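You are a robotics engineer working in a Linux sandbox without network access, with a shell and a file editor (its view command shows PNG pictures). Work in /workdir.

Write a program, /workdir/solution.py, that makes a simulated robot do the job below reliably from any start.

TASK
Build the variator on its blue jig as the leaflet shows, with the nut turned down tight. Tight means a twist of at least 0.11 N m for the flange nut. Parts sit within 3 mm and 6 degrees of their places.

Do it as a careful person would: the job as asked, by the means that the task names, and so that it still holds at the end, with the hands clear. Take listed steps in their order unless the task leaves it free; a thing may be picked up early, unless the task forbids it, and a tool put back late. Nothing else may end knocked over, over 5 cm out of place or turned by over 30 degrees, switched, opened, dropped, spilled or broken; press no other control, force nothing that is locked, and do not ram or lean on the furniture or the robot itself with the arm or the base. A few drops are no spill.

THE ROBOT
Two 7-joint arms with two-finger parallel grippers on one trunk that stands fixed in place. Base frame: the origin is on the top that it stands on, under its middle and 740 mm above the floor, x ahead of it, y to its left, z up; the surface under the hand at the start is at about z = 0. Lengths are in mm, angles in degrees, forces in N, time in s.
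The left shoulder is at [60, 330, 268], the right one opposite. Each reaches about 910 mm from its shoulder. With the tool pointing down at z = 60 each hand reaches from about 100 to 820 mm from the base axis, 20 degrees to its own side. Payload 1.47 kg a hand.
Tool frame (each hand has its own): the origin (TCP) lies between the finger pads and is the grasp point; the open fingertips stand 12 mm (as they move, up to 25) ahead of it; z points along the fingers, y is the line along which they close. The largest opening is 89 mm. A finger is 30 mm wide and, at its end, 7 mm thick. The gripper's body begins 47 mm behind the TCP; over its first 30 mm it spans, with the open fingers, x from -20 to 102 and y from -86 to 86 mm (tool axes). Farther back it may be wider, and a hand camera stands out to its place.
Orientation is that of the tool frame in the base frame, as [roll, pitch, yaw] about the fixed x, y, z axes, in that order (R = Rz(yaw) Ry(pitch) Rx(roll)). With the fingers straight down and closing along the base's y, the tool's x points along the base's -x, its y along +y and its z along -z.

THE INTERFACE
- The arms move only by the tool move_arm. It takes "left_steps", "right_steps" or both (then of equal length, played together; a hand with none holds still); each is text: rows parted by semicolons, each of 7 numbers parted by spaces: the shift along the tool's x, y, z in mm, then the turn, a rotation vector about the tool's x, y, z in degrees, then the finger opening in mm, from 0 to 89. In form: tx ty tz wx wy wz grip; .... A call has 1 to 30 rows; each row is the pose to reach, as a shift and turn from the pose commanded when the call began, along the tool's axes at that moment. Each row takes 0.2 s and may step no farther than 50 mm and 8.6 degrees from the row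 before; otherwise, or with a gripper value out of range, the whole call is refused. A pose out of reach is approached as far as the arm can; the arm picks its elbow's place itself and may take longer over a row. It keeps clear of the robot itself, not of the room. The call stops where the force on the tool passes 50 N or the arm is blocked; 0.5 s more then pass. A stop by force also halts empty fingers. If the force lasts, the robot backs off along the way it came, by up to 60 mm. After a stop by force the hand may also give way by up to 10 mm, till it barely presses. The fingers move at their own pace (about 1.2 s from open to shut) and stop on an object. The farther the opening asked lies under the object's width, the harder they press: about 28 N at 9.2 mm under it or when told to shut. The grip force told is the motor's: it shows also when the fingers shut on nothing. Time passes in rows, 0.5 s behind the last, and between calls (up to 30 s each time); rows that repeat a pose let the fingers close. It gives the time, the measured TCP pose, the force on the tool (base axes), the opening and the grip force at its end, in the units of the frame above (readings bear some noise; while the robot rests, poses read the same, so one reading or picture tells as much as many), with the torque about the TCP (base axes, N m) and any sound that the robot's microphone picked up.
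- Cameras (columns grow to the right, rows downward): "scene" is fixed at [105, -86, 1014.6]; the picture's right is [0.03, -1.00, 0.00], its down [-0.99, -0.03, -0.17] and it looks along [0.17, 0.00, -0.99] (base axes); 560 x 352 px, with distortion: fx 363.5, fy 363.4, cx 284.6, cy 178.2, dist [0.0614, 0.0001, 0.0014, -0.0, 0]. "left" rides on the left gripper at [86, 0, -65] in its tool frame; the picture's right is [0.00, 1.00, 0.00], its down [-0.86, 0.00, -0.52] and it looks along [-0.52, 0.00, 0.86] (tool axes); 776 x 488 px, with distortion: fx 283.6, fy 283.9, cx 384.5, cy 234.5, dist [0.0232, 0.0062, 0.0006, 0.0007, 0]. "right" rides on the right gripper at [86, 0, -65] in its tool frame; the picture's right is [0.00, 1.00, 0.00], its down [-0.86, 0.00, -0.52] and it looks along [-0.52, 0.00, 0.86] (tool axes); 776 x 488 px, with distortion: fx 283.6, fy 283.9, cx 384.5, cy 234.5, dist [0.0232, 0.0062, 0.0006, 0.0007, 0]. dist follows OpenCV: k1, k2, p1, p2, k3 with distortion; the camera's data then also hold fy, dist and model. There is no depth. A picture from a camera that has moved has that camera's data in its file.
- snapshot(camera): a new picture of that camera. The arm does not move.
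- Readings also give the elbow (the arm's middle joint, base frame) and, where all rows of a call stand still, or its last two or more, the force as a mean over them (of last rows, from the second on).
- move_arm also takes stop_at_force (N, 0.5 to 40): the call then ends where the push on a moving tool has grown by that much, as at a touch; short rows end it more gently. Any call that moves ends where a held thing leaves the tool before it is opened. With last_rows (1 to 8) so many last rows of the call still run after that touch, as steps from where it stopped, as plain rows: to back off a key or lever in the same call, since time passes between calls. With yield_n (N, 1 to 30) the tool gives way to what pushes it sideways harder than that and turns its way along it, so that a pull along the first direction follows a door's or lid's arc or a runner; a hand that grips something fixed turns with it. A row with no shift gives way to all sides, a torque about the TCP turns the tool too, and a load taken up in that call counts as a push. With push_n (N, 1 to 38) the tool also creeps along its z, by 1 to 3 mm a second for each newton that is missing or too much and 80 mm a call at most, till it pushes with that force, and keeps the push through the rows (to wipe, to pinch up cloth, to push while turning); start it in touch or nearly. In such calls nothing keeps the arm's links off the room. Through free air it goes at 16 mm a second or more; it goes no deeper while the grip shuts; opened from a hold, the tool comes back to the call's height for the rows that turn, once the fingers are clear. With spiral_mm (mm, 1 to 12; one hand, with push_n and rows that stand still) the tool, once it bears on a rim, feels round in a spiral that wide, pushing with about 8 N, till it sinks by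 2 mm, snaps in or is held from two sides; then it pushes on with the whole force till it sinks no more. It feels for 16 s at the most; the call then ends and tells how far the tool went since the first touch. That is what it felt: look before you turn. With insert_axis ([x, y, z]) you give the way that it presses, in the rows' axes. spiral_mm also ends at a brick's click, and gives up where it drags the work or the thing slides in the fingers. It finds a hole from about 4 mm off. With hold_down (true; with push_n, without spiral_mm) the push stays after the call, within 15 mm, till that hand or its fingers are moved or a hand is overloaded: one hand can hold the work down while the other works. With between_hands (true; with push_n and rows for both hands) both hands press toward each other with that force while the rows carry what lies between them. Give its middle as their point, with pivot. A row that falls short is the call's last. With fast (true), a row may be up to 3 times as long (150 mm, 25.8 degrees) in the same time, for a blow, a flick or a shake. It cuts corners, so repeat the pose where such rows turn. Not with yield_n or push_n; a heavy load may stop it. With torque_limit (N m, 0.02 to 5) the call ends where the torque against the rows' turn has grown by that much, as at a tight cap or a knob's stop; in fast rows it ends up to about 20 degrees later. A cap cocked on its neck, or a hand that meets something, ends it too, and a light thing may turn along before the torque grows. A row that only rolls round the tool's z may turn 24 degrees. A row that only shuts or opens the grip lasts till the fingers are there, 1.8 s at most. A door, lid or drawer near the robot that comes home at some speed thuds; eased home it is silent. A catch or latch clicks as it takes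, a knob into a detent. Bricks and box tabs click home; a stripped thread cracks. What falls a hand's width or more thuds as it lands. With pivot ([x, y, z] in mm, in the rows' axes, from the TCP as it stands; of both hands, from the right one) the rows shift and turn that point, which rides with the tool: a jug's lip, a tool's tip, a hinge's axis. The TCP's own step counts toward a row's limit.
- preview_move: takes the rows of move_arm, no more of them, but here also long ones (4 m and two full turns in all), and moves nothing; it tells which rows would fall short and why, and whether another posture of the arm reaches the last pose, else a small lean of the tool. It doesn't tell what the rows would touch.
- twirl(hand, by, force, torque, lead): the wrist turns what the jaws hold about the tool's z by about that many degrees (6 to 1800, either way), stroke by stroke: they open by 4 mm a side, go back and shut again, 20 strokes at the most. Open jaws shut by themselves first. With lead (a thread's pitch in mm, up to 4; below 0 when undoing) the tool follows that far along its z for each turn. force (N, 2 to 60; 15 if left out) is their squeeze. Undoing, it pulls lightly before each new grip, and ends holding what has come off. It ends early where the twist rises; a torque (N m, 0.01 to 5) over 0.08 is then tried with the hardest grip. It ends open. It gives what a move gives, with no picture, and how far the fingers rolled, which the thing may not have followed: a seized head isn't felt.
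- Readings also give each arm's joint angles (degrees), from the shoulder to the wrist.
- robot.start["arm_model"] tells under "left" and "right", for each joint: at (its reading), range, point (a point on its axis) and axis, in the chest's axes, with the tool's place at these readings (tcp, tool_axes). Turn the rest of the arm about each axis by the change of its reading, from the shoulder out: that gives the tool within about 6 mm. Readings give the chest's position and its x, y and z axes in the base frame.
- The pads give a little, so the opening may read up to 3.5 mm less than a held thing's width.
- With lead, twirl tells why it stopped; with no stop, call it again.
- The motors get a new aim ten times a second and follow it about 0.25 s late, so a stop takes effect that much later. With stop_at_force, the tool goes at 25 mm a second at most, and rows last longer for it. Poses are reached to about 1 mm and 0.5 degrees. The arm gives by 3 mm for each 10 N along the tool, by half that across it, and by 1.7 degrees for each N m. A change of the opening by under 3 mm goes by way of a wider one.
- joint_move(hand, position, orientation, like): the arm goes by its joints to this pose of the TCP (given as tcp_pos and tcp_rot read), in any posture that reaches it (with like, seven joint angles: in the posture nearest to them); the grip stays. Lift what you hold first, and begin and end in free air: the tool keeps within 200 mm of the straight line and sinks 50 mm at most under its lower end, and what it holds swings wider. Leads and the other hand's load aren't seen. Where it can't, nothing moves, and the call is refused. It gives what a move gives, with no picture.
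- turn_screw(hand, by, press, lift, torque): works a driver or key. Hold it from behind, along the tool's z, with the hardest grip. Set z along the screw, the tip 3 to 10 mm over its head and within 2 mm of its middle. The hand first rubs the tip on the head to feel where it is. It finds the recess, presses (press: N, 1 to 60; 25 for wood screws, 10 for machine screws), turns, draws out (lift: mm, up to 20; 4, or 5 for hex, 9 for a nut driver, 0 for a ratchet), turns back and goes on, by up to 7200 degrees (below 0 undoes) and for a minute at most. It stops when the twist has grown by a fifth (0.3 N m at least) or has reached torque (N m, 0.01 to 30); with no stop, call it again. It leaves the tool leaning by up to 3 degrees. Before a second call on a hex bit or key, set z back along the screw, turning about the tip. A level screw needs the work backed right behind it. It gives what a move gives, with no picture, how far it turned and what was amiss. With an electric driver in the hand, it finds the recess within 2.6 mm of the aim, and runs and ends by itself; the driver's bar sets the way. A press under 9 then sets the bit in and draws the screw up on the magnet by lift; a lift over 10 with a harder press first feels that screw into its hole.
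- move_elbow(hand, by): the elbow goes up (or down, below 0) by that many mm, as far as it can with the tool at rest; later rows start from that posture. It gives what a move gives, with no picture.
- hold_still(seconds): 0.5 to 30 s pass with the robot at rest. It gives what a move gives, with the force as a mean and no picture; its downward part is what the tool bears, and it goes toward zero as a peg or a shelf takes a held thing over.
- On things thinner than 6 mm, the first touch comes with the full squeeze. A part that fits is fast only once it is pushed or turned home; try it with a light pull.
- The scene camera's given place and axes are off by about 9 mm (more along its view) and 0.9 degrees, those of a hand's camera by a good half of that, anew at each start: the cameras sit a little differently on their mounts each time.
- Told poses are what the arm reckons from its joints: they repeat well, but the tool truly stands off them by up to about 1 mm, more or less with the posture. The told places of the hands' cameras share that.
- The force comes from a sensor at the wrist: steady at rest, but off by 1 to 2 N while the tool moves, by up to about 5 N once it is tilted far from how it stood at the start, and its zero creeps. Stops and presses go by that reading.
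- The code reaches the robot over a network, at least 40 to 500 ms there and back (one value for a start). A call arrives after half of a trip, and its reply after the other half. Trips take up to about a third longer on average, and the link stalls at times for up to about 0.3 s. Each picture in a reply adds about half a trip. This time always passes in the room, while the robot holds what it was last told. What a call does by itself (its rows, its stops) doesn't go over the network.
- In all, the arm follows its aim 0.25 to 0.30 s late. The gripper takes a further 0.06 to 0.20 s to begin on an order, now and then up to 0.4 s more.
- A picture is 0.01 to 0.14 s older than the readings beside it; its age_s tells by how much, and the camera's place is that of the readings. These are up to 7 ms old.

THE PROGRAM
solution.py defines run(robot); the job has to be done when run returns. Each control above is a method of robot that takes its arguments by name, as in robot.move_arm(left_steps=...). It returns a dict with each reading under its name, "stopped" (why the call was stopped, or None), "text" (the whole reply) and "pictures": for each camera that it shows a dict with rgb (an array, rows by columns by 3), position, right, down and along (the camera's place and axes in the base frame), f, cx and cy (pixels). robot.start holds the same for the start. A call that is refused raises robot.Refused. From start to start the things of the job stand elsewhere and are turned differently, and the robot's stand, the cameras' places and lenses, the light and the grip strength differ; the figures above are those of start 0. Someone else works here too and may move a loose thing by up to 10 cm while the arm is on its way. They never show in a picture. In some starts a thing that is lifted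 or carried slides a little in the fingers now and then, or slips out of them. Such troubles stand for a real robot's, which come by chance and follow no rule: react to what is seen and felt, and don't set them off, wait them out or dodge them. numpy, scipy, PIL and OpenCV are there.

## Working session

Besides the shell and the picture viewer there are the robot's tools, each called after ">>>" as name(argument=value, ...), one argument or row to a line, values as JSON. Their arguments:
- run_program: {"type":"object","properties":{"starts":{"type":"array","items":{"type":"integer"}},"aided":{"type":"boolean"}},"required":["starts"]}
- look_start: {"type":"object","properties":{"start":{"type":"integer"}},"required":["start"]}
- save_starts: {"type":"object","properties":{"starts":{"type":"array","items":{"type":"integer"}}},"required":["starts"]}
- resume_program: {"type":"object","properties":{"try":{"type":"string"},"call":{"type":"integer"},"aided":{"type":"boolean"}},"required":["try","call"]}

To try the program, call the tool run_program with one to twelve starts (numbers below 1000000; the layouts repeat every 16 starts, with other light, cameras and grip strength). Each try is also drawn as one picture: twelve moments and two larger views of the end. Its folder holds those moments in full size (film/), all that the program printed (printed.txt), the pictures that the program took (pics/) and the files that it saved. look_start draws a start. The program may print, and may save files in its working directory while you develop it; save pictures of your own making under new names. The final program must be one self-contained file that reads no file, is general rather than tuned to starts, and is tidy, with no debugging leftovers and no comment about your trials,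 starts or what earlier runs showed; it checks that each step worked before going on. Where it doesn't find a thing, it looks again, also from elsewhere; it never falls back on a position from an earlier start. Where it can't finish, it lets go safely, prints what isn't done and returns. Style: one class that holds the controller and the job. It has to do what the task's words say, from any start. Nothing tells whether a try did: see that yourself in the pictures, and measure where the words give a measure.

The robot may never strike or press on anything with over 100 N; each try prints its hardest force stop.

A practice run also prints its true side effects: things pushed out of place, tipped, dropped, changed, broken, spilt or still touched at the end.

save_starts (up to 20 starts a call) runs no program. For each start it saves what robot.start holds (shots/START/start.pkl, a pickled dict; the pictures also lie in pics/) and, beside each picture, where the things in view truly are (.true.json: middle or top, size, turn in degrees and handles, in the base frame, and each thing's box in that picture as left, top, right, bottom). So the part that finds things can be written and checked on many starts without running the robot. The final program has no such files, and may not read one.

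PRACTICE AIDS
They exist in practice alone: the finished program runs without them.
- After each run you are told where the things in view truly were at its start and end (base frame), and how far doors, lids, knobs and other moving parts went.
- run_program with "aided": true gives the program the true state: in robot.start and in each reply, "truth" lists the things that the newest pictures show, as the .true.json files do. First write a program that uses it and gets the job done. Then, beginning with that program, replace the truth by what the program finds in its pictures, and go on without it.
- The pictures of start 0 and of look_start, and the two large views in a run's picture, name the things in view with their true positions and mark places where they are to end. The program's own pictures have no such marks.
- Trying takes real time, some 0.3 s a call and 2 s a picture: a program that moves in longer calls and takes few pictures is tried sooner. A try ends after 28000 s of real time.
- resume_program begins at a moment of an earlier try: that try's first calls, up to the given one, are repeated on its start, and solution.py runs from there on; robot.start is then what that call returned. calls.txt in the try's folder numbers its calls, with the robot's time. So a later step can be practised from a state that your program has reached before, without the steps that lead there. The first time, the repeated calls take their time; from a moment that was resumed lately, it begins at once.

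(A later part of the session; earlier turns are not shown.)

```bash
cd /workdir/dev; cat p5_map.py p6_grips.py
```

```text
# ---------------------------------------------------------------- the table from above
# Maps have a pixel for each mm; rows run along x and columns along y.

MAP_CORNER, MAP_SIZE = np.array([-60, -720]), (760, 1200)
FEET = block((60, 330), 330, 50), block((60, -330), 330, 50), block((0, 0), 110, 50)  # of the arms and the camera post
LEAST_MERIT = {"plain": 0.48, "blue": 0.33, "dark": 0.3}  # the edge score from which a fit counts as a part


def map_points(z, step=1):
    x, y = (MAP_CORNER[k] + np.arange(0, MAP_SIZE[k], step) + (step - 1) / 2 for k in (0, 1))
    return np.stack(np.broadcast_arrays(x[:, None], y, z), -1)


def map_value(image, points):
    cells = np.clip(np.round(points[..., :2] - MAP_CORNER).astype(int), 0, np.array(MAP_SIZE) - 1)
    return image[cells[..., 0], cells[..., 1]]


def vantage(view, points):
    """How well a view shows these points: high from near and from straight above, 0 if hidden."""
    ray = view.camera[0] - points
    seen = in_sight(view, points)
    for foot in FEET:
        share = np.clip(((foot.centre - points) * ray)[..., :2].sum(-1) / (apart(ray, UP) ** 2 + 1), 0, 1)
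        seen &= block_gap(points + ray * share[..., None], foot) > 0
    return seen * unit(ray)[..., 2] ** 6 * (300 / length(ray)) ** 2


def overhead(views, z):
    """The views merged into a map of colours at one height, and the weight behind each pixel."""
    points, total, weights = map_points(z, 5), 0, 1e-6
    for view in views:
        pixels = cv2.resize(project(view, points).astype(np.float32), MAP_SIZE[::-1])
        weight = vantage(view, points).astype(np.float32)
        weight *= cv2.blur(cv2.erode(np.float32(weight > 0), np.ones((3, 3))), (3, 3))
        weight = cv2.resize(weight, MAP_SIZE[::-1])
        total, weights = total + sample(view.shades, pixels) * weight[..., None], weights + weight
    return (total + 1e-6) / weights[..., None], weights


def colour_marks(shades):
    """Lightness, blueness and yellowness as against the wood."""
    red, green, blue = np.moveaxis(np.log(shades + 1e-3), -1, 0)
    return (red + green + blue) / 3, blue - red, green - 0.6 * red - 0.4 * blue


def surroundings(image, size):
    """The median of a map over a window of this size."""
    coarse = cv2.resize(image, None, fx=0.125, fy=0.125, interpolation=cv2.INTER_AREA)
    return cv2.resize(ndimage.median_filter(coarse, size // 8), image.shape[::-1])


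def patches(mask, half, tolerance):
    """The poses of a mask's oblong patches of about these half sizes, the nearest first."""
    mask = cv2.morphologyEx(np.uint8(mask), cv2.MORPH_CLOSE, np.ones((5, 5), np.uint8))
    mask = cv2.morphologyEx(mask, cv2.MORPH_OPEN, cv2.getStructuringElement(cv2.MORPH_ELLIPSE, (35, 35)))
    poses = []
    for outline in cv2.findContours(mask.T.copy(), cv2.RETR_EXTERNAL, cv2.CHAIN_APPROX_SIMPLE)[0]:
        centre, sides, angle = cv2.minAreaRect(outline)
        if (abs(np.sort(sides) / 2 - half) < tolerance).all():
            poses.append((at_height(centre + MAP_CORNER, 0), spin(wrap(angle + 90 * (sides[0] > sides[1]), 180))))
    return sorted(poses, key=lambda pose: length(pose[0]))


def blue_plates(views):
    return patches(colour_marks(cv2.GaussianBlur(overhead(views, 8)[0], (0, 0), 2))[1] > 0.35, (45, 60), 16)


def read_room(views, room):
    """The wall at the table's right edge, the leaflet's foot, the batten and how far bare wood reaches."""
    shades, weights = overhead(views, 0)
    light, blue, yellow = colour_marks(cv2.GaussianBlur(shades, (0, 0), 1.5))
    x, y, _ = np.moveaxis(map_points(0), -1, 0)
    seen = weights > 0.001
    strip = seen & (x > 150) & (x < 450)
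    wood = (strip & (blue < 0.15)).sum(0) > np.maximum(0.6 * strip.sum(0), 20)
    wall = y[0, ndimage.binary_opening(wood, np.ones(15)).argmax()]
    paper = seen & (blue > 0.2) & (light > -0.3) & (x > 400) & (y > wall + 20) & (y < 320)
    paper = ndimage.binary_opening(paper, np.ones((5, 150)))
    leaflet = room.leaflet
    if paper.any():
        foot = y[paper & (x < x[paper].min() + 15)]
        leaflet = x[paper].min(), foot.min(), foot.max()
    dark = (yellow - surroundings(yellow, 200) < -0.025) | (light - surroundings(light, 200) < -0.3)
    battens = []
    for centre, axes in patches(dark & seen & (y > wall + 20), (30, 122), 25):
        poses = [(centre, spin(angle) @ axes) for angle in range(-6, 7)]
        merit, pose = search(best_views(views, centre, 3), "batten", poses, 16)
        if merit > 0.3:
            battens.append(Record(kind="batten", pose=pose))
    table = (y > wall + 8) & ((x < leaflet[0] - 3) | (y < leaflet[1] - 40) | (y > leaflet[2] + 40))
    table &= np.all([apart(map_points(0), foot.centre) > foot.radius + 18 for foot in FEET], 0)
    bare = ndimage.distance_transform_edt(table & seen & ~dark & (blue < 0.25) & (yellow < 0.08))
    return Record(wall=wall, left=wall + 860, leaflet=leaflet, battens=battens, table=table, bare=bare)


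def likeness(views, kind, tumbled=False):
    """A map that is high where a part of this kind may be."""
    shape = SHAPES[kind]
    shades, weights = overhead(views, shape.mark[0] if not tumbled else shape.radius)
    light, blue, _ = colour_marks(shades)
    if shape.tone == "blue":
        blue = cv2.GaussianBlur(blue, (0, 0), 2)
        found = cv2.morphologyEx(blue, cv2.MORPH_TOPHAT, np.ones((35, 35), np.uint8)) * (blue > 0.4)
        found = cv2.GaussianBlur(found, (0, 0), 4) - 0.12
    elif shape.tone == "dark":
        found = cv2.GaussianBlur(surroundings(light, 80) - light, (0, 0), 4) - 0.25
    else:
        field = edge_field(np.sqrt(shades * WOOD))
        if tumbled:
            found = cv2.GaussianBlur(length(field), (0, 0), 7) - 0.15
        else:
            rows, columns = np.mgrid[-50:51, -50:51]
            rings = sum(np.exp(-(np.hypot(rows, columns) - radius) ** 2) / radius for radius in shape.mark[1:])
            doubled = 2 * np.arctan2(rows, columns)
            found = sum(cv2.filter2D(field[..., k], -1, rings * wave(doubled) / rings.sum())
                        for k, wave in enumerate((np.cos, np.sin))) - 0.15
    return found * (weights > 0.01)


def peaks(image, spacing, count):
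    """The places of a map's highest peaks over 0."""
    top = cv2.dilate(image, np.ones((spacing, spacing), np.uint8))
    cells = np.argwhere((image == top) & (image > 0))
    return [at_height(cell + MAP_CORNER, 0) for cell in sorted(cells, key=lambda cell: -image[tuple(cell)])[:count]]


def resting_poses(kind, spot, floors=(0,), tumbled=False):
    """The ways in which a part may rest at a spot."""
    shape = SHAPES[kind]
    stances = [(np.eye(3), shape.height / 2, shape.period)]
    if kind == "roller" or (tumbled and kind == "bush"):
        stances.append((turn(AHEAD * 90), shape.radius, 180))
    if tumbled and kind == "guide":
        stances += [(turn(AHEAD * 90), 6, 360), (turn(LEFT * 90), 6, 180), (turn(LEFT * -90), 6, 180)]
    if tumbled and kind == "nut":
        stances += [(turn(AHEAD * 180), 6.5, 60), (turn(AHEAD * 102) @ spin(0), 10.5, 360)]
    step = 15 if shape.radius < 20 else 4
    return [centred(kind, at_height(spot, floor + rest), spin(angle) @ axes)
            for floor in floors for axes, rest, period in stances for angle in range(0, max(period, 1), step)]


def best_views(views, point, count=2):
    """The views that show a point best, each from another side."""
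    ranked = sorted(((vantage(view, point) * in_sight(view, point, 25), view) for view in views), key=lambda v: -v[0])
    chosen = []
    for worth, view in ranked:
        ray = unit(view.camera[0] - point)
        if worth > 0.1 * ranked[0][0] and all(ray @ unit(other.camera[0] - point) < 0.97 for other in chosen):
            chosen.append(view)
    return chosen[:count]


def floors_at(things, spot):
    """The heights on which a small part may rest at this spot."""
    floors = set()
    for radius in (2, 6):
        columns = at_height(spot, 0) + ring(radius, 0)[:, None, :3] + np.arange(0.5, 80)[:, None] * UP
        filled = [columns[is_inside(kind, place_points(invert(pose), columns))][:, 2] + 0.5
                  for kind, pose in neighbours(things, spot) if kind != "roller"]
        floors.add(np.concatenate(filled + [[0]]).max())
    return floors


def has_tone(views, kind, pose):
    """False if a dark part is not dark inside its outline, as when its edges match those of the jig or the batten."""
    for view in views if SHAPES[kind].tone == "dark" else ():
        inner = 0.7 * place_points(pose, SHAPES[kind].edges[:, :3]) + 0.3 * middle(kind, pose)
        light, blue, _ = colour_marks(np.median(sample(view.shades, project(view, inner)[None])[0], 0))
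        if light < -0.42 and -0.15 < blue < 0.5 and in_sight(view, middle(kind, pose)):
            return True
    return SHAPES[kind].tone != "dark"


def find_parts(views, room, kind, count, known, near=None, tumbled=False):
    """Up to so many parts of a kind, besides the known things; near is a place and a radius to keep to."""
    shape, points = SHAPES[kind], map_points(0)
    plain = shape.tone == "plain" and not tumbled
    found = likeness(views, kind, tumbled) * room.table
    found *= apart(points, near[0]) < near[1] if near else points[..., 1] < room.left

    def vacant(spot):
        return all(apart(spot, middle(thing.kind, thing.pose)) > 8 for thing in known + parts)

    parts, fits = [], []
    spots = (spot for spot in peaks(found, 9, 300) if vacant(spot) and max(floors_at(known, spot)) < (1 if plain else 17))
    for spot in itertools.islice(spots, count + 7):
        nearest, others, floors = best_views(views, at_height(spot, 10)), neighbours(known, spot), floors_at(known, spot)
        if not nearest:
            continue
        merit, pose = search(nearest, kind, resting_poses(kind, spot, floors, tumbled), 3 if plain else 6, others)
        if merit > LEAST_MERIT[shape.tone] and has_tone(nearest, kind, pose):
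            fits.append((merit + (0 if plain else 0.5 * map_value(found, spot)), pose))
    for merit, pose in sorted(fits, key=first, reverse=True):
        if vacant(middle(kind, pose)):
            parts.append(Record(kind=kind, pose=pose, merit=merit))
    return parts[:count]


def neighbours(things, point):
    """The things that may hide something at this point."""
    return [(thing.kind, thing.pose) for thing in things if apart(thing.pose[0], point) < SHAPES[thing.kind].radius + 50]


# ---------------------------------------------------------------- grips and seats

STEPS = ("spacer", "bush", "pulley") + ("roller",) * 6 + ("ramp",) + ("guide",) * 3 + ("washer", "nut")
CARRY_HEIGHT = 95  # what the hand carries passes over the jig's shaft

# On an upright part: the width between the fingers, the height of the grip and that of the fingertips.
GRIPS = {"spacer": (34, 5, 1), "bush": (24, 32, 24), "pulley": (34, 20, 15.8), "roller": (18, 8, 2),
         "ramp": (36.8, 16, 10.5), "guide": (12, 15.5, 11.5), "washer": (28, 4, 0.9), "nut": (18.7, 9, 3.5)}

# A roller is held by its end faces at one corner of the fingers, which lean so that they pass between hub and rim.
ROLLER_HOLD = centred("roller", np.array([-10.3, 0, tip_depth(14) + 3]), turn(AHEAD * 90))
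ROLLER_LEAN = -25
RELEASE = {"roller": 5.3, "nut": 8}  # how high over its seat a part is when the hand has brought it there


def tilt_of(kind, axes):
    """By how much a part is tilted from how it stands in the variator."""
    tilt = np.degrees(np.arccos(np.clip(axes[2, 2], -1, 1)))
    return tilt if kind in ("pulley", "ramp", "nut") else abs(wrap(tilt - 90 * (kind == "roller"), 180))


def at_rest(kind, pose):
    """The pose into which a part that is let go nearly the right way up settles on the table."""
    if kind == "roller":
        return centred(kind, at_height(middle(kind, pose), 9), spin(bearing(pose[1][:, 2]) + 90) @ turn(AHEAD * 90))
    return at_height(middle(kind, pose), 0), spin(bearing(pose[1][:, 0]))


def fingertips(tool, width):
    return place_points(tool, np.array([[x, 0, tip_depth(width)] for x in (-15, 15)]))


def underside(kind, pose):
    return min(place_points(pose, SHAPES[kind].edges[:, :3])[:, 2].min(), pose[0][2])


def grips(kind, pose):
    """The ways to take a part. With a direct one it can go straight to its seat."""
    centre, axis, floor = middle(kind, pose), pose[1][:, 2], underside(kind, pose)
    if kind == "roller" and tilt_of(kind, pose[1]) < 20:
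        for side, lean in itertools.product((90, -90), (-55, -40, -25, -10, 0, 15)):
            axes = downward(bearing(axis) + side, lean)
            tool = centre - axes @ middle(kind, ROLLER_HOLD), axes
            yield Record(kind=kind, tool=tool, hold=ROLLER_HOLD, width=14, direct=True, cost=abs(lean - ROLLER_LEAN) / 4)
    width, band, low = GRIPS[kind]
    if abs(axis[2]) > 0.9:
        point, step = at_height(centre, floor + band), {"guide": 90, "nut": 60}.get(kind, 15)
        headings = bearing(pose[1][:, 0]) + np.arange(0, 360, step)
    else:
        point, low, headings = centre, 1.5, bearing(axis) + np.array([0, 180])
    leans = (0, -15, -30, -45) + (() if kind in ("pulley", "ramp") else (10, 20, 30, -60))
    for heading, lean, x in itertools.product(headings, leans, (0, -9, 9, -12.5, 12.5)):
        slope = np.radians(lean)
        lowest = floor + (min(low, band - 13) if lean and kind in ("bush", "guide") else low)
        depth = (point[2] - lowest - 15 * abs(np.sin(slope)) + x * np.sin(slope)) / np.cos(slope)
        if depth > 1.5:
            axes = downward(heading, lean)
            tool = point - axes @ [x, 0, tip_depth(width) - min(depth, 8)], axes
            hold = compose(invert(tool), pose)
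            direct = lean == 0 and tilt_of(kind, pose[1]) < 20 and kind != "roller"
            direct &= x == 0 and (kind != "guide" or hold[1][0, 0] > 0.9)
            yield Record(kind=kind, tool=tool, hold=hold, width=width, direct=direct,
                         cost=abs(lean) / 4 + abs(x) / 3 + 2 * max(0, 4 - depth))


def opening_for(grip):
    """The opening with which the fingers come down round a part."""
    return grip.width + (6 if grip.kind == "pulley" else 9)


def seats(kind):
    """The part that a kind is lined up with, and its seats in that part's frame."""
    if kind == "roller":
        return "pulley", [centred(kind, spin(angle) @ [27, 0, 15], downward(angle + 180, ROLLER_LEAN) @ ROLLER_HOLD[1])
                          for angle in range(30, 360, 60)]
    if kind == "guide":
        return "pulley", [(spin(angle) @ [37.4, 0, 18], spin(angle)) for angle in range(0, 360, 120)]
    base, z, angles = {"spacer": ("jig", 16, range(0, 360, 15)), "bush": ("jig", 22, range(0, 360, 15)),
                       "pulley": ("jig", 22, (60, 180, 300)), "ramp": ("pulley", 22, (0, 120, 240)),
                       "washer": ("ramp", 21, range(0, 360, 15)), "nut": ("ramp", 25.5, range(0, 360, 15))}[kind]
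    return base, [(UP * z, spin(angle)) for angle in angles]


def hovering(tool, ahead=0.0, grip=None):
    """The tool lifted to the carrying height, and moved ahead so that the camera looks down on what it left."""
    low = fingertips(tool, 17)[:, 2].min()
    if grip:
        low = min(low, underside(grip.kind, compose(tool, grip.hold)))
    return tool[0] + UP * (CARRY_HEIGHT - low) - unit(at_height(tool[1][:, 0], 0)) * ahead, tool[1]


def is_alike(a, b):
    return length(a[0] - b[0]) < 15 and length(turn_vector(a[1].T @ b[1])) < 20
```

```bash
cd /workdir/dev; sed -n 1,330p p7_builder.py
```

```text
# ---------------------------------------------------------------- the controller and the job

PARKING = {"left": (np.array([330.0, 400, 330]), downward(180)), "right": (np.array([400.0, -340, 380]), downward(180))}
LOOKOUTS = {"right": ((330, -390, 90), (430, -220, 180), (330, -150, 90), (170, -170, -10)),  # x, y, heading
            "left": ((330, 220, -90), (430, 100, 180), (330, 20, -90), (170, 120, 10))}
CAMERA = np.array([86.0, 0, -65])


class Builder:
    def __init__(self, robot):
        self.robot, self.reading = robot, robot.start
        self.arms = {hand: make_arm(robot.start, hand) for hand in HANDS}
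        self.aim = {hand: self.tool(hand) for hand in HANDS}
        self.opening = {hand: 89.0 for hand in HANDS}
        self.mounts = {}
        self.parked = set()
        self.room = Record(wall=-495.0, leaflet=(485.0, -1000.0, 1000.0), battens=[])
        self.loose, self.fitted, self.held = [], [], None
        self.failed, self.phantoms, self.spots = [], [], []
        self.rest = {hand: solve(arm, PARKING[hand], seed_postures(arm, PARKING[hand])[:1])[0][0]
                     for hand, arm in self.arms.items()}

    # ------------------------------------------------------------ readings

    def tool(self, hand):
        axes = Rotation.from_euler("xyz", self.reading[hand + "_tcp_rot"], degrees=True).as_matrix()
        return np.array(self.reading[hand + "_tcp_pos"], float), axes

    def joints(self, hand):
        return np.array(self.reading[hand + "_joint angles"], float)

    def width(self, hand):
        return self.reading[hand + "_grip_width"]

    def look(self, hand):
        picture = self.robot.snapshot(camera=hand)["pictures"][hand]
        view = make_view(picture, hand, self.tool(hand), self.width(hand))
        view.camera = remounted(view, self.mounts.get(hand, np.zeros(6)))
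        return view

    def known(self, but=None):
        return [thing for thing in self.fitted + self.room.battens + self.loose if thing is not but]

    def last_fitted(self, kind):
        return [thing for thing in self.fitted if thing.kind == kind][-1]

    # ------------------------------------------------------------ clearance

    def room_gap(self, spheres):
        """How far spheres stay from the wall with its window, the leaflet and the camera post."""
        points = spheres[..., :3]
        x, y, z = np.moveaxis(points, -1, 0)
        front, right, left = self.room.leaflet
        leaflet = np.maximum.reduce([(front - x) * 0.866 + z * 0.5, right - y, y - left, z - 270])
        gaps = [y - self.room.wall - np.clip(z - 60, 0, 20), leaflet - 3,
                block_gap(points, block((0, 0), 115, 55)), block_gap(points, block((-30, 0), 1200, 25))]
        return (np.minimum.reduce(gaps) - spheres[..., 3]).min(-1)

    def things_gap(self, spheres, but=None):
        bodies = [body for thing in self.known(but) for body in blocks_of(thing.kind, thing.pose)]
        return np.min([(block_gap(spheres[..., :3], body) - spheres[..., 3]).min(-1) for body in bodies], 0)

    def arm_gap(self, hand, postures, opening, floor, posture):
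        """For each posture, how far the arm stays from the room, a level floor and the other arm in its posture."""
        arm, other = self.arms[hand], HANDS[hand == "right"]
        tcp, axes, _, _ = forward(arm, postures)
        own = hand_spheres(opening)
        if self.held and self.held.hand == hand:
            outline = place_points(self.held.hold, np.vstack([SHAPES[self.held.kind].edges[::8, :3], np.zeros(3)]))
            own = np.vstack([own, np.c_[outline, np.zeros(len(outline))]])
        own = np.dstack([own[:, :3] @ axes.transpose(0, 2, 1) + tcp[:, None], np.tile(own[:, 3], (len(tcp), 1))])
        spheres = np.hstack([link_spheres(arm, postures), own])
        tcp, axes, _, _ = forward(self.arms[other], posture[None])
        idle = np.vstack([link_spheres(self.arms[other], posture[None])[0], placed_spheres((tcp[0], axes[0]), 89)])
        large, idle = spheres[:, spheres[0, :, 3] > 10], idle[idle[:, 3] > 10]
        between = length(large[:, :, None, :3] - idle[:, :3]) - large[:, :, None, 3] - idle[:, 3]
        columns = [block_gap(spheres[:, 7:, :3], block(a.points[0], 320, 50)) - spheres[:, 7:, 3]
                   for a in self.arms.values()]
        return np.minimum.reduce([self.room_gap(spheres), between.min((1, 2)) - 22, np.min(columns, (0, 2)),
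                                  (spheres[..., 2] - spheres[..., 3]).min(1) - floor])

    def postures(self, hand, poses, opening):
        """The postures for the first pose from which the others are in clear reach: (cost, posture), best first."""
        arm = self.arms[hand]
        first, valid = solve(arm, poses[0], seed_postures(arm, poses[0]))
        first = first[valid][np.unique(np.round(first[valid] / 5), axis=0, return_index=True)[1]]
        costs, postures = 0.15 * abs(first[:, 2]), first
        for pose in poses:
            if len(first):
                reached, valid = solve(arm, pose, postures)
                gaps = self.arm_gap(hand, reached, opening, -100, self.rest[HANDS[hand == "right"]])
                valid &= (gaps > 0) & (abs(reached - postures).max(1) < 50)
                slack = np.minimum(reached - arm.limits[0], arm.limits[1] - reached)
                costs = costs + (np.maximum(0, 25 - gaps) + 0.3 * np.maximum(0, 25 - slack).sum(1)) / len(poses)
                first, postures, costs = first[valid], reached[valid], costs[valid]
        costs = costs + 0.04 * abs(first[:, 6]) + 0.03 * abs(first[:, 4])
        return sorted(zip(costs, first), key=lambda option: option[0])

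    def route(self, hand, goal):
        """Postures that lead clear of everything to the goal; none if there is no way."""
        now, arm = self.joints(hand), self.arms[hand]

        def gap(postures):
            return self.arm_gap(hand, postures, self.width(hand), CARRY_HEIGHT - 10, self.joints(HANDS[hand == "right"]))

        def is_free(a, b):
            return gap(np.linspace(a, b, 5 + int(abs(a - b).max() / 6))).min() >= least

        def pieces(a, b):
            """The robot keeps a leaning tool's lean while it turns, so such a way is given in short pieces."""
            lean = np.degrees(np.arccos(np.clip(-forward(arm, np.array([a, b]))[1][:, 2, 2], -1, 1))).max()
            return list(np.linspace(a, b, 2 + int(abs(a - b)[6] * lean / 1800))[1:])

        least = min(0, gap(np.array([now, goal])).min() - 2)
        if is_free(now, goal):
            return pieces(now, goal)
        random = np.random.default_rng(0)
        scatter = random.normal(size=(400, 7)) * random.random((400, 1)) * [30, 25, 40, 25, 15, 15, 10]
        stops = np.clip(now + random.random((400, 7)) * (goal - now) + scatter, arm.limits[0] + 5, arm.limits[1] - 5)
        for stop in sorted(stops[gap(stops) >= least], key=lambda stop: length(stop - now) + length(stop - goal)):
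            if is_free(now, stop) and is_free(stop, goal):
                return pieces(now, stop) + pieces(stop, goal)
        return []

    # ------------------------------------------------------------ motion

    def swing(self, hand, posture, pose=None):
        """Moves the joints to a posture, and the tool to its exact pose if one is given; tells whether they got there."""
        pose = pose or [values[0] for values in forward(self.arms[hand], posture[None])[:2]]
        try:
            self.reading = self.robot.joint_move(
                hand=hand, position=pose[0].tolist(), like=posture.tolist(),
                orientation=Rotation.from_matrix(pose[1]).as_euler("xyz", degrees=True).tolist())
        except self.robot.Refused:
            self.note("REFUSED", hand, posture, pose[0])  # DEV
            return False
        self.note("JM" if self.reading["stopped"] else "jm", hand, posture, self.joints(hand), self.reading["stopped"])  # DEV
        self.parked.discard(hand)
        arrived = length(self.tool(hand)[0] - pose[0]) < 3
        self.aim[hand] = tuple(pose) if arrived else self.tool(hand)
        return arrived

    def travel(self, hand, pose, onward=()):
        """Goes through free air to a pose, in a posture that also reaches the onward poses."""
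        now = self.joints(hand)
        options = self.postures(hand, [pose, *onward], self.opening[hand])
        for _, goal in sorted(options, key=lambda option: option[0] + 0.03 * abs(option[1] - now).sum())[:5]:
            stops = self.route(hand, goal)
            if stops and all(self.swing(hand, stop) for stop in stops[:-1]) and self.swing(hand, goal, pose):
                return True
        self.note("no way", hand, pose[0], len(options))  # DEV
        return False

    def move(self, hand, pose=None, opening=None, step=30, **options):
        """Moves the tool in a straight line and tells whether it got there."""
        start, pose = self.aim[hand], pose or self.aim[hand]
        self.opening[hand] = float(np.clip(self.opening[hand] if opening is None else opening, 0, 89))
        shift, axes = compose(invert(start), pose)
        change = np.r_[shift, turn_vector(axes)]
        count = int(np.clip(np.ceil(max(length(shift) / step, length(change[3:]) / 8)), 1, 30))
        rows = [" ".join(f"{value:.3f}" for value in [*change * (k + 1) / count, self.opening[hand]]) for k in range(count)]
        self.reading = self.robot.move_arm(**{hand + "_steps": "; ".join(rows)}, **options)
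        stopped, tool = self.reading["stopped"], self.tool(hand)
        if stopped and "stop_at_force" in options:
            way = pose[0] - start[0]
            share = np.clip((tool[0] - start[0]) @ way / (way @ way + 1e-9), 0, 1)
            pose = start[0] + share * way, start[1] @ turn(share * change[3:])
        self.aim[hand] = tool if "push_n" in options or length(tool[0] - pose[0]) > 3 else pose
        self.note("mv", hand, pose[0], tool[0] - pose[0], np.array(self.reading[hand + "_wrist_force"]), self.width(hand), stopped)  # DEV
        return not stopped and length(tool[0] - pose[0]) < 3

    def park(self, hand):
        if hand not in self.parked and self.travel(hand, PARKING[hand]):
            self.parked.add(hand)
        return hand in self.parked

    # ------------------------------------------------------------ looking about

    def look_about(self, hand):
        self.park(HANDS[hand == "right"])
        views = []
        for x, y, heading in LOOKOUTS[hand]:
            axes = downward(heading, -15)
            if self.travel(hand, (np.array([x, y, 300]) - axes @ CAMERA, axes)):
                views.append(self.look(hand))
        return views

    def calibrate(self, hand, views):
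        """Finds the jig and, from three more pictures of it, how the hand's camera sits."""
        for plate in blue_plates(views):
            own = [view for view in views if view.hand == hand]
            reach = bearing(plate[0] - self.arms[hand].points[0])
            for angle in (60, 180, 300):
                if self.travel(hand, (at_height(plate[0], 135), downward(reach + angle))):
                    views.append(self.look(hand))
                    own.append(views[-1])
            found = fit_mount(own, plate)
            if found:
                self.mounts[hand] = found[0]
                self.fitted = [Record(kind="jig", pose=found[1])]
                for view in own:
                    view.camera = remounted(view, found[0])
                return
        raise RuntimeError("the jig is not found")

    def survey(self):
        if not self.park("left"):
            self.park("right")
        views = []
        for hand in HANDS:
            views += self.look_about(hand)
            self.calibrate(hand, views)
        self.room = read_room(views, self.room)
        for kind in ("pulley", "ramp", "washer", "spacer", "bush", "nut", "roller", "guide"):
            self.loose += find_parts(views, self.room, kind, STEPS.count(kind), self.known())

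    def look_down_at(self, spot):
        """Two pictures of a spot, from above and from the side."""
        views = []
        for hand in sorted(HANDS, key=lambda hand: hand in self.parked):
            reach = bearing(spot - self.arms[hand].points[0])
            self.park(HANDS[hand == "right"])
            for angle, back in ((180, 20), (90, 90), (270, 90), (180, 120), (0, 90)):
                axes = downward(reach + angle, -15)
                eye = at_height(spot, 240) + axes[:, 0] * back
                if len(views) < 2 and self.travel(hand, (eye - axes @ CAMERA, axes)):
                    views.append(self.look(hand))
            if len(views) == 2:
                break
        return views

    def seek(self, kind, near=None, views=()):
        """Looks for a part that is not where it was: in the given views, round a spot, then all over the table."""
        def found(views, area):
            known = self.known() + [part for part in self.phantoms if part.kind == kind]
            parts = (find_parts(views, self.room, kind, 1, known, area)
                     or find_parts(views, self.room, kind, 1, known, area, tumbled=True))
            self.note("SEEK", kind, len(views), *[x for p in parts for x in (middle(kind, p.pose), p.pose[1][:, 2], p.merit)])  # DEV
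            self.loose += parts
            return bool(parts)

        if near is not None and ((views and found(views, (near, 120))) or found(self.look_down_at(near), (near, 200))):
            return True
        return found([view for hand in HANDS for view in self.look_about(hand)], None)

    # ------------------------------------------------------------ planning

    def plan(self, parts, goals):
        """The best part, hand and grip with which one of the goals for that grip can be reached, or None."""
        options = []
        for part in parts:
            for grip in grips(part.kind, part.pose):
                grip.goals = goals(grip)
                if not grip.goals:
                    continue
                spheres = placed_spheres(grip.tool, opening_for(grip))
                gap = min(self.things_gap(spheres, part), self.room_gap(spheres))
                for hand in HANDS:
                    if gap > 0.3 and not any(other == hand and is_alike(tool, grip.tool) for other, tool in self.failed):
                        far = max(0, apart(grip.tool[0], self.arms[hand].points[0]) - 450) / 25
                        cost = grip.cost + 3 * max(0, 8 - gap) + far + 4 * (hand in self.parked)
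                        options.append((cost + grip.goals[0].cost, hand, grip, part))
        best, feasible = None, 0
        for cost, hand, grip, part in sorted(options, key=lambda option: option[0]):
            if best and (cost > best.cost or feasible > 12):
                break
            taking = self.postures(hand, [hovering(grip.tool), grip.tool], opening_for(grip))
            putting = self.reachable(hand, grip, grip.goals) if taking else []
            if putting:
                feasible += 1
                cost += taking[0][0] + putting[0][0] - grip.goals[0].cost
                if not best or cost < best.cost:
                    best = Record(cost=cost, hand=hand, grip=grip, part=part)
        if best:  # DEV
            self.note("PLAN", best.part.kind, goals.__name__, best.hand, best.cost, best.grip.tool[0], bearing(-best.grip.tool[1][:, 0]), np.degrees(np.arcsin(-best.grip.tool[1][2, 0])))  # DEV
        return best

    def reachable(self, hand, grip, goals, enough=3):
        """The first few goals that the hand reaches with a part in this grip: (cost, goal), best first."""
        found = []
        for goal in goals[:16]:
            if len(found) < enough and (goal.base or self.things_gap(placed_spheres(goal.tool, opening_for(grip))) > 8):
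                postures = self.postures(hand, [hovering(goal.tool, 0, grip), goal.tool], opening_for(grip))
                found += [(goal.cost + cost, goal) for cost, _ in postures[:1]]
        return sorted(found, key=lambda option: option[0])

    def free_seats(self, kind):
        base, places = seats(kind)
        base, taken = self.last_fitted(base), [middle(kind, thing.pose) for thing in self.fitted if thing.kind == kind]
        return base, [place for place in places
                      if all(apart(centre, middle(kind, compose(base.pose, place))) > 12 for centre in taken)]

    def seat_goals(self, grip):
        """The tool poses that bring a part in this grip to a free seat."""
        if not grip.direct:
            return []
        base, places = self.free_seats(grip.kind)
        goals = []
        for place in places:
            tool = compose(raised(compose(base.pose, place), RELEASE.get(grip.kind, 0)), invert(grip.hold))
            goals.append(Record(tool=tool, base=base, place=place, cost=abs(wrap(bearing(tool[1][:, 0]))) / 60))
        return sorted(goals, key=lambda goal: goal.cost)

    def free_spots(self):
        """Some places on bare wood, in easy reach and well away from everything."""
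        points = map_points(0, 10).reshape(-1, 3)
        jig = self.fitted[0].pose[0]
        points = points[(apart(points, jig) > 130) & (apart(points, jig) < 260) & (points[:, 0] > 200)]
        bodies = [body for thing in self.known() for body in blocks_of(thing.kind, thing.pose)]
        room = np.min([side_gap(points, body) for body in bodies] + [map_value(self.room.bare, points)], 0)
        worth = np.minimum(room, 70) - apart(points, at_height((320, jig[1] / 2), 0)) / 10
        spots = []
        for point in points[np.argsort(-worth)]:
            if len(spots) < 3 and all(apart(point, spot) > 70 for spot in spots):
                spots.append(point)
        return spots

    def table_goals(self, grip):
        """The tool poses that set a part in this grip down on a free spot, the right way up if it can be turned so."""
        stances = []
        for lean in (0, 10, -15, 20, -25, 30, -30, -45, -60, -70):
            tool = np.zeros(3), downward(0, lean)
            pose = compose(tool, grip.hold)
            low = min(underside(grip.kind, pose), fingertips(tool, grip.width)[:, 2].min() - 1)
            drop, tilt = underside(grip.kind, pose) - low, tilt_of(grip.kind, pose[1])
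            if drop < 7 and tilt < (22 if grip.kind == "roller" else 8):
                stances.append((2 * drop + tilt / 2 + abs(lean) / 10, at_height(-middle(grip.kind, pose), -low), tool[1]))
        if not stances:
            return []
        cost, offset, axes = min(stances, key=lambda stance: stance[0])
```

```bash
cd /workdir/dev; sed -n 330,700p p7_builder.py; cat dev_tail.py; cat vw.py; ls /workdir /workdir/dev; df -h /workdir; free -m; nproc
```

```text
        cost, offset, axes = min(stances, key=lambda stance: stance[0])
        return [Record(tool=(spot + spin(heading) @ offset, spin(heading) @ axes), base=None, cost=cost + rank + k)
                for k, heading in enumerate((180, 225, 135, 270, 90)) for rank, spot in enumerate(self.spots)]

    # ------------------------------------------------------------ taking and setting down

    def hover(self, hand, tool, grip=None):
        """Goes to where the camera looks down on a pose that the tool is to reach next."""
        self.park(HANDS[hand == "right"])
        onward = [hovering(tool, 0, grip), tool]
        leads = (60, 30, 0) if abs(tool[1][2, 2]) > 0.95 else (0,)
        return any(self.travel(hand, hovering(tool, ahead, grip), onward) for ahead in leads)

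    def sight(self, views, part, span):
        """Measures a loose part anew and tells whether it is there."""
        kind, others = part.kind, neighbours(self.known(part), part.pose[0])
        turns = SHAPES[kind].period > 0 or abs(part.pose[1][2, 2]) < 0.9
        poses = [centred(kind, middle(kind, part.pose), spin(angle) @ part.pose[1]) for angle in (0, -10, 10)[:1 + 2 * turns]]
        _, pose = search(views, kind, poses, span, others)
        rise = 0 if len(views) == 1 else 0.5 if underside(kind, pose) < 2 else 1.5
        pose = refine(views, kind, pose, [1, 1, rise, 0, 0, 3 * turns], others)
        merit = score(views, kind, pose, others=others)[0]
        self.note("sight", kind, middle(kind, pose), bearing(pose[1][:, 0]), merit, show=(views[-1], [(kind, pose)], others))  # DEV
        if merit < LEAST_MERIT[SHAPES[kind].tone] + 0.08 * (len(views) > 1) or not has_tone(views, kind, pose):
            return False
        part.pose = pose
        return True

    def forget(self, part):
        """Drops a part from the list of loose ones, so that the next search passes over its place."""
        self.loose = [other for other in self.loose if other is not part]
        self.phantoms.append(part)

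    def follow(self, plan):
        """Lets the planned grip follow the part's newly measured pose."""
        old, kind = plan.grip, plan.part.kind
        plan.grip = min((grip for grip in grips(kind, plan.part.pose) if grip.direct == old.direct), default=old,
                        key=lambda grip: length(turn_vector(grip.tool[1].T @ old.tool[1]))
                        + length(middle(kind, grip.hold) - middle(kind, old.hold)))

    def approach(self, plan):
        """Brings the open fingers round a part, looking twice on the way."""
        hand, part, views = plan.hand, plan.part, []
        self.move(hand, opening=opening_for(plan.grip))
        if not self.hover(hand, plan.grip.tool):
            self.failed.append((hand, plan.grip.tool))
            return False
        for span in (7, 2):
            views.append(self.look(hand))
            if not self.sight(views, part, span):
                self.move(hand, hovering(self.aim[hand]))
                self.forget(part)
                self.seek(part.kind, part.pose[0], views[-1:])
                return False
            self.follow(plan)
            tool = plan.grip.tool
            clear = blocks_of(part.kind, part.pose)[0].top - fingertips(tool, 17)[:, 2].min()
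            self.move(hand, (at_height(tool[0], self.aim[hand][0][2]), tool[1]))
            if len(views) == 1:
                self.move(hand, raised(tool, clear + 28), stop_at_force=6)
        self.move(hand, tool, stop_at_force=4)
        if length(self.tool(hand)[0] - tool[0]) > 2.2:
            self.note("BLOCKED", self.tool(hand)[0] - tool[0])  # DEV
            self.failed.append((hand, tool))
            self.move(hand, hovering(self.aim[hand]))
            return False
        return True

    def take(self, plan):
        hand, part = plan.hand, plan.part
        if not self.approach(plan):
            return False
        grip = plan.grip
        self.move(hand, opening=grip.width - 12)
        tool = self.tool(hand)
        centre = place_points(invert(tool), middle(part.kind, part.pose)) * [1, 0, 1]
        self.held = Record(kind=part.kind, hand=hand, width=grip.width, direct=grip.direct, origin=grip.tool,
                           hold=centred(part.kind, centre, grip.hold[1]))
        if not self.is_holding():
            self.note("MISSED", self.width(hand))  # DEV
            self.failed.append((hand, grip.tool))
            self.let_go()
            return False
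        self.loose = [other for other in self.loose if other is not part]
        self.move(hand, hovering(self.aim[hand], 0, self.held), step=15)
        return True

    def is_holding(self):
        return abs(self.width(self.held.hand) - self.held.width) < 3

    def let_go(self, by=8):
        hand, width = self.held.hand, self.held.width
        self.held = None
        self.move(hand, opening=max(width, self.width(hand)) + by)
        self.move(hand, raised(self.aim[hand], 16), step=8)
        self.move(hand, hovering(self.aim[hand]))

    def recover(self):
        """Finds the part that has left the fingers."""
        kind, near = self.held.kind, self.tool(self.held.hand)[0]
        self.note("LOST", kind, near, self.width(self.held.hand))  # DEV
        self.let_go()
        self.phantoms = []
        self.seek(kind, near)

    def carry(self, goals):
        """Brings the held part over the best of the goals for its grip; gives that goal, or None."""
        hand = self.held.hand
        for _, goal in self.reachable(hand, self.held, goals(self.held), 6):
            if not self.is_holding():
                return None
            if self.hover(hand, goal.tool, self.held):
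                return goal if self.is_holding() else None
        return None

    def set_down(self):
        """Sets the held part on a free spot of the table, or else where it was taken."""
        held = self.held
        self.spots = self.free_spots()
        goal = self.carry(self.table_goals)
        if not goal and self.is_holding() and not self.hover(held.hand, held.origin, held):
            raise RuntimeError(f"there is no place to set the {held.kind} down")
        tool = goal.tool if goal else held.origin
        if self.is_holding():
            self.move(held.hand, hovering(tool, 0, held))
            self.move(held.hand, raised(tool, 12), stop_at_force=6)
            self.move(held.hand, raised(tool, -2), stop_at_force=3)
        if not self.is_holding():
            return self.recover()
        pose = compose(self.tool(held.hand), held.hold)
        self.let_go()
        self.loose.append(Record(kind=held.kind, pose=at_rest(held.kind, pose) if goal else pose))

    def shift(self, parts):
        """Moves one of the parts to a free spot; tells whether there was a way to try."""
        if not parts:
            return False
        self.spots = self.free_spots()
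        plan = self.plan(parts, self.table_goals)
        if plan and self.take(plan):
            self.set_down()
        return plan is not None

    # ------------------------------------------------------------ fitting

    def measure_hold(self, view):
        """Finds how the held part now sits between the fingers."""
        held, axes = self.held, view.tool[1]
        centre, pose = place_points(view.tool, middle(held.kind, held.hold)), compose(view.tool, held.hold)
        across = unit(np.cross(axes[:, 1], centre - view.camera[0]))
        steps = np.array([(a, b) for a in np.arange(-6, 6.1, 0.4) for b in (-0.8, -0.4, 0, 0.4, 0.8)])
        shifts = steps @ [across, axes[:, 1]]
        shift = shifts[np.argmax(score([view], held.kind, pose, shifts) - 0.01 * abs(steps[:, 0]))]
        slid = length(shift) > 1.5
        pose = refine([view], held.kind, (pose[0] + shift, pose[1]), [1.5, 0.4, 1.5 if slid else 0.3, 0, 3 * slid, 1],
                      frame=axes, reaches=(2, 1.5))
        merit = score([view], held.kind, pose)[0]
        self.note("hold", middle(held.kind, compose(invert(view.tool), pose)) - middle(held.kind, held.hold), turn_vector(axes.T @ pose[1] @ held.hold[1].T), merit, show=(view, [(held.kind, pose)], ()))  # DEV
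        held.hold = compose(invert(view.tool), pose)
        return merit > 0.3

    def measure_fitted(self, view, part):
        """Measures a fitted part anew: it has play on the shaft and turns freely."""
        kind, others = part.kind, [(thing.kind, thing.pose) for thing in self.fitted if thing is not part]
        if self.held:
            others.append((self.held.kind, compose(view.tool, self.held.hold)))
        _, (place, axes) = search([view], kind, [part.pose], 2.5, others)
        pose = max(((place, spin(angle) @ axes) for angle in np.arange(-12, 12.1, 0.75)),
                   key=lambda pose: score([view], kind, pose, others=others)[0])
        before = part.pose  # DEV
        part.pose = refine([view], kind, pose, [1, 1, 0.5, 0, 0, 1], others, (2, 1.5))
        self.note("base", part.kind, part.pose[0], part.pose[0] - before[0], bearing(part.pose[1][:, 0]), score([view], part.kind, part.pose, others=others)[0], show=(view, [(part.kind, part.pose)], others))  # DEV

    def line_up(self, goal):
        """Measures the held part and its seat in one picture; gives the tool's poses on the way in, if it is held well."""
        held, view = self.held, self.look(self.held.hand)
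        if not self.measure_hold(view):
            return []
        hold = held.hold
        if held.kind == "nut" and (apart(middle("nut", hold), UP) > 2 or abs(hold[1][2, 2]) < np.cos(np.radians(3))):
            return []
        if held.kind == "roller":
            hold = ROLLER_HOLD[0] + LEFT * middle("roller", hold)[1], ROLLER_HOLD[1]
        self.measure_fitted(view, goal.base)
        seat = compose(goal.base.pose, goal.place)
        stages = [raised(seat, RELEASE.get(held.kind, 0))]
        if held.kind == "guide":
            ramp = self.last_fitted("ramp")
            self.measure_fitted(view, ramp)
            notch = min((compose(ramp.pose, place)[0] for place in seats("guide")[1]), key=lambda p: apart(p, seat[0]))
            self.note("notch", (notch - seat[0]) @ seat[1])  # DEV
            aside = seat[1][:, 1] * ((notch - seat[0]) @ seat[1][:, 1])
            rib, notch = (0, 1) if length(aside) > 1 else (0.5, 0.5)
            stages = [(seat[0] + rib * aside + 11 * UP, seat[1]), (seat[0] + notch * aside, seat[1])]
        return [compose(stage, invert(hold)) for stage in stages]

    def press_in(self, tool, firmly):
        """Lowers the held part to a pose, feeling for the way if it lands on an edge; tells whether it got there."""
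        hand, kind = self.held.hand, self.held.kind
        on_shaft, allowed = kind not in ("roller", "guide"), 1.5 if kind in ("roller", "nut") else 2.5
        for x, y in [(0, 0)] + ([] if on_shaft else [(0, 0.6), (0, -0.6), (-0.7, 0), (0.7, 0), (0, 1.2), (0, -1.2)]):
            aim = tool[0] + tool[1] @ [x, y, 0], tool[1]
            self.move(hand, (at_height(aim[0], self.aim[hand][0][2] + 3 * bool(x or y)), aim[1]))
            self.move(hand, raised(aim, -3 * firmly), stop_at_force=8 if on_shaft else 5)
            short = self.tool(hand)[0][2] - tool[0][2]
            self.note("short", kind, x, y, short)  # DEV
            if short < allowed or not self.is_holding():
                break
        if on_shaft and short >= allowed and self.is_holding():
            self.move(hand, push_n=8, spiral_mm=3, insert_axis=(tool[1].T @ -UP).tolist())
            short = self.tool(hand)[0][2] - tool[0][2]
            self.note("SPIRAL", kind, short)  # DEV
        return short < allowed and self.is_holding()

    def tighten(self, hand):
        """Turns the nut down until the twist reaches the asked torque twice running; tells whether it is down and tight."""
        bottom, firm = self.tool(hand)[0][2] - RELEASE["nut"], 0
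        for _ in range(7):
            self.reading = self.robot.twirl(hand=hand, by=1800, lead=1.25, torque=0.22)
            self.aim[hand] = self.tool(hand)
            self.note("twirl", self.tool(hand)[0], self.tool(hand)[0][2] - bottom, self.reading["fingers rolled"], self.reading["stopped"])  # DEV
            firm = firm + 1 if "torque" in (self.reading["stopped"] or "") else 0
            if firm == 2 or self.tool(hand)[0][2] < bottom - 4:
                break
        return firm == 2 and self.tool(hand)[0][2] < bottom + 2.5

    def is_seated(self, hand, kind, goal):
        """Looks whether a part sits on its seat, and notes it as fitted if so."""
        self.move(hand, hovering(self.aim[hand], 50 * (kind != "roller")), opening=70)
        view, others = self.look(hand), [(thing.kind, thing.pose) for thing in self.fitted]
        if goal.base.kind == "pulley":
            self.measure_fitted(view, goal.base)
        seat = compose(goal.base.pose, goal.place)
        angles = range(0, 60, 10) if kind == "nut" else (0, -4, 4) if SHAPES[kind].period else (0,)
        merit, pose = search([view], kind, [centred(kind, middle(kind, seat), spin(a) @ seat[1]) for a in angles], 2, others)
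        self.note("seated", kind, middle(kind, pose), middle(kind, pose) - middle(kind, seat), bearing(pose[1][:, 0]), merit, show=(view, [(kind, pose)], others))  # DEV
        if merit > LEAST_MERIT[SHAPES[kind].tone] and apart(middle(kind, pose), middle(kind, seat)) < 3:
            self.fitted.append(Record(kind=kind, pose=pose))
            return True
        return False

    def insert(self):
        """Brings the held part to a seat and tells whether it sits there."""
        hand, kind = self.held.hand, self.held.kind
        for _ in range(3):
            goal = self.carry(self.seat_goals)
            stages = goal and self.line_up(goal)
            if not stages:
                break
            if all(self.press_in(tool, tool is stages[-1] and kind != "roller") for tool in stages):
                if kind == "nut" and not self.tighten(hand):
                    raise RuntimeError("the nut does not turn down tight")
                self.let_go(3 if kind == "roller" else 6)
                if self.is_seated(hand, kind, goal):
                    return True
                self.note("NOT SEATED", kind)  # DEV
                self.seek(kind, goal.tool[0])
                return False
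            self.note("JAM", kind)  # DEV
            self.move(hand, hovering(self.aim[hand], 0, self.held), step=10)
        self.set_down() if self.is_holding() else self.recover()
        return False

    # ------------------------------------------------------------ the job

    def in_the_way(self, kind):
        """The loose parts that lie where the pulley will be, or on a part of this kind."""
        jig, wanted = self.fitted[0].pose[0], [part for part in self.loose if part.kind == kind]
        early = STEPS.index(kind) <= STEPS.index("pulley")
        return [part for part in self.loose if part.kind != kind and (
            (early and part.kind != "pulley" and apart(middle(part.kind, part.pose), jig) < 62 + SHAPES[part.kind].radius)
            or any(side_gap(middle(part.kind, part.pose), blocks_of(kind, other.pose)[0]) < 2 for other in wanted))]

    def beside(self, parts):
        """The other loose parts that lie near these."""
        return [other for other in self.loose if other.kind != parts[0].kind
                and any(apart(other.pose[0], part.pose[0]) < 45 + SHAPES[other.kind].radius for part in parts)]

    def fit(self, kind):
        """Fits one part of a kind, clearing the way for it or turning it first where that is needed."""
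        self.failed, self.phantoms = [], []
        for _ in range(16):
            parts = [part for part in self.loose if part.kind == kind]
            if not parts:
                if not self.seek(kind):
                    if not self.phantoms:
                        raise RuntimeError(f"no {kind} is found")
                    self.failed, self.phantoms = [], []
            elif not self.shift(self.in_the_way(kind)):
                plan = self.plan(parts, self.seat_goals)
                if plan:
                    if self.take(plan) and self.insert():
                        return
                elif not (self.shift(parts) or self.shift(self.beside(parts))):
                    self.note("OUT OF REACH", kind)  # DEV
                    for part in parts:
                        self.forget(part)
        raise RuntimeError(f"the {kind} does not get to its place")

    def build(self):
        if not self.fitted:  # DEV
            self.survey()  # DEV
        for kind in STEPS[len(self.fitted) - 1:]:
            self.checkpoint()  # DEV
            self.fit(kind)
        self.checkpoint()  # DEV
        for hand in HANDS:
            self.park(hand)


def run(robot):
    Builder(robot).build()


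# ================= development layer
import pickle, os, traceback, time
np.set_printoptions(suppress=True, precision=2, linewidth=220)
RESUME = None
STOP_AFTER = 99
class Counter:
    def __init__(s, robot, n=0): s.r, s.n, s.start, s.Refused = robot, n, robot.start, robot.Refused
    def __getattr__(s, name):
        f = getattr(s.r, name)
        def g(**k):
            r = f(**k); s.last = r; s.n += 1
            return r
        return g
def _fmt(a):
    if isinstance(a, (float, np.floating)): return '%.2f' % a
    if isinstance(a, np.ndarray): return '[' + ' '.join(('%.2f' if len(a) < 7 else '%.0f') % x for x in a.ravel()) + ']'
    return str(a).replace('\n', ' | ')
def _crop(view, items, others, n=360):
    kind, pose = items[0]; c = middle(kind, pose); half = max(24, SHAPES[kind].radius * 1.35)
    u0, v0 = project(view, c); s = n / 2 / (half * view.focal[0] / max(30, (c - view.camera[0]) @ view.camera[1][:, 2]))
    im = cv2.warpAffine(view.rgb, np.array([[s, 0, n / 2 - s * u0], [0, s, n / 2 - s * v0]]), (n, n), flags=cv2.INTER_CUBIC)
    im = (np.clip(im / np.percentile(view.rgb, 99.7), 0, 1) ** 0.7 * 255).astype(np.uint8).copy()
    for kind, pose in items:
        for u, v in project(view, place_points(pose, visible_edges(view, kind, pose, others)[0])).reshape(-1, 2):
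            cv2.circle(im, (int((s * (u - u0) + n / 2) * 16), int((s * (v - v0) + n / 2) * 16)), 14, (255, 0, 0), -1, cv2.LINE_AA, 4)
    return im
def note(self, *a, show=None):
    line = '%d %.0fs ' % (self.robot.n, self.reading['t']) + ' '.join(_fmt(x) for x in a)
    with open('log.txt', 'a') as f: f.write(line + '\n')
    if a[0].isupper() and a[0] != 'PLAN': print(line[:160])
    if show:
        im = _crop(*show); cv2.putText(im, '%d %s' % (show[0].n, a[0]), (4, 16), 0, 0.55, (0, 255, 0), 1, cv2.LINE_AA)
        os.makedirs('crops', exist_ok=True); self.shown = getattr(self, 'shown', 0) + 1
        cv2.imwrite('c_%04d_%03d_%s.jpg' % (self.robot.n, self.shown, a[0].replace(' ', '_')), im[:, :, ::-1])
def checkpoint(self):
    state = {k: v for k, v in self.__dict__.items() if k not in ('robot', 'reading')}
    if 'bare' in self.room.__dict__: self.room.bare = self.room.bare.astype(np.float16)
    pickle.dump(state, open('state_%d.pk' % self.robot.n, 'wb'))
    self.note('checkpoint', len(self.fitted) - 1)
    if len(self.fitted) - 1 >= STOP_AFTER: raise SystemExit
_look = Builder.look
def look(self, hand):
    view = _look(self, hand); view.n = self.robot.n; r = self.robot.last
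    pickle.dump(dict(picture={k: (cv2.imencode('.png', v)[1] if k == 'rgb' else v) for k, v in r['pictures'][hand].items()}, hand=hand, tool=view.tool, opening=view.opening, camera=view.camera,
                     truth=r.get('truth'), fitted=self.fitted, loose=self.loose, held=self.held), open('v_%04d.pk' % view.n, 'wb'))
    return view
Builder.note, Builder.checkpoint, Builder.look = note, checkpoint, look
def run(robot):
    b = Builder(Counter(robot)) if not RESUME else Builder.__new__(Builder)
    if RESUME:
        b.__dict__.update(pickle.load(open('/workdir/runs/%s/state_%d.pk' % RESUME, 'rb'))); b.robot = Counter(robot, RESUME[1]); b.reading = robot.start
    try: EXPERIMENT(b) if 'EXPERIMENT' in globals() else b.build()
    except SystemExit: pass
    except Exception: print(traceback.format_exc()[-700:])
    print('fitted', len(b.fitted) - 1, 't', b.reading['t'], 'calls', b.robot.n)
from lib import *
import sys,time
np.set_printoptions(suppress=True,precision=2,linewidth=190)
NAMES={'spacer ring':'spacer','pulley bush':'bush','pulley half':'pulley','ramp plate':'ramp','roller weight':'roller','slide guide':'guide','thick washer':'washer','flange nut':'nut','grooved batten':'batten','variator leaflet':'leaflet'}
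def vload(f):
    d=pickle.load(open(f,'rb')); p=dict(d['picture']); p['rgb']=cv2.imdecode(p['rgb'],-1)
    v=make_view(p,d['hand'],d['tool'],d['opening']); v.camera=d['camera']; v.truth=d['truth'] or []; v.fitted=d['fitted']; v.loose=d['loose']; v.held=d['held']; v.name=f.split('/')[-2]+':'+f[-7:-3]
    return v
def vfiles(pat,test=lambda d:True):
    for f in sorted(glob.glob('/workdir/runs/%s/v_*.pk'%pat)):
        if test(pickle.load(open(f,'rb'))): yield f
def tru(v,kind): return [t for t in v.truth if NAMES.get(t['name'])==kind]
/workdir:
dev
pics
runs
shots
solution.py
start0

/workdir/dev:
a.png
b.png
ba.py
base.py
c.png
c1.py
cal003.pk
census0.pk
census1.pk
census10.pk
census11.pk
census12.pk
census13.pk
census14.pk
census15.pk
census2.pk
census3.pk
census4.pk
census5.pk
census6.pk
census7.pk
census8.pk
census9.pk
crops.py
det0.pk
det1.pk
dev_tail.py
e1.py
e2.py
e3.py
e4.py
e5.py
fake.py
geo.py
jm.py
kin.py
lib.py
m1.py
m2.py
m3.py
m4.py
meas.py
mk.sh
mounts.pk
o0.txt
o1.txt
ov.py
p1_geometry.py
p2_shapes.py
p3_vision.py
p4_arm.py
p5_map.py
p6_grips.py
p7_builder.py
pick.py
prof
scenes0.png
scenes1.png
stats.py
t1.py
t10.py
t11.py
t12.py
t13.py
t14.py
t15.py
t16.py
t17.py
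t18.py
t2.py
t3.py
t4.py
t5.py
t6.py
t7.py
t8.py
t9.py
vw.py
x1.py
Filesystem      Size  Used Avail Use% Mounted on
/dev/vda        252G  3.9G   78G   5% /
               total        used        free      shared  buff/cache   available
Mem:            3984         351        3190          13         669        3632
Swap:              0           0           0
2
```

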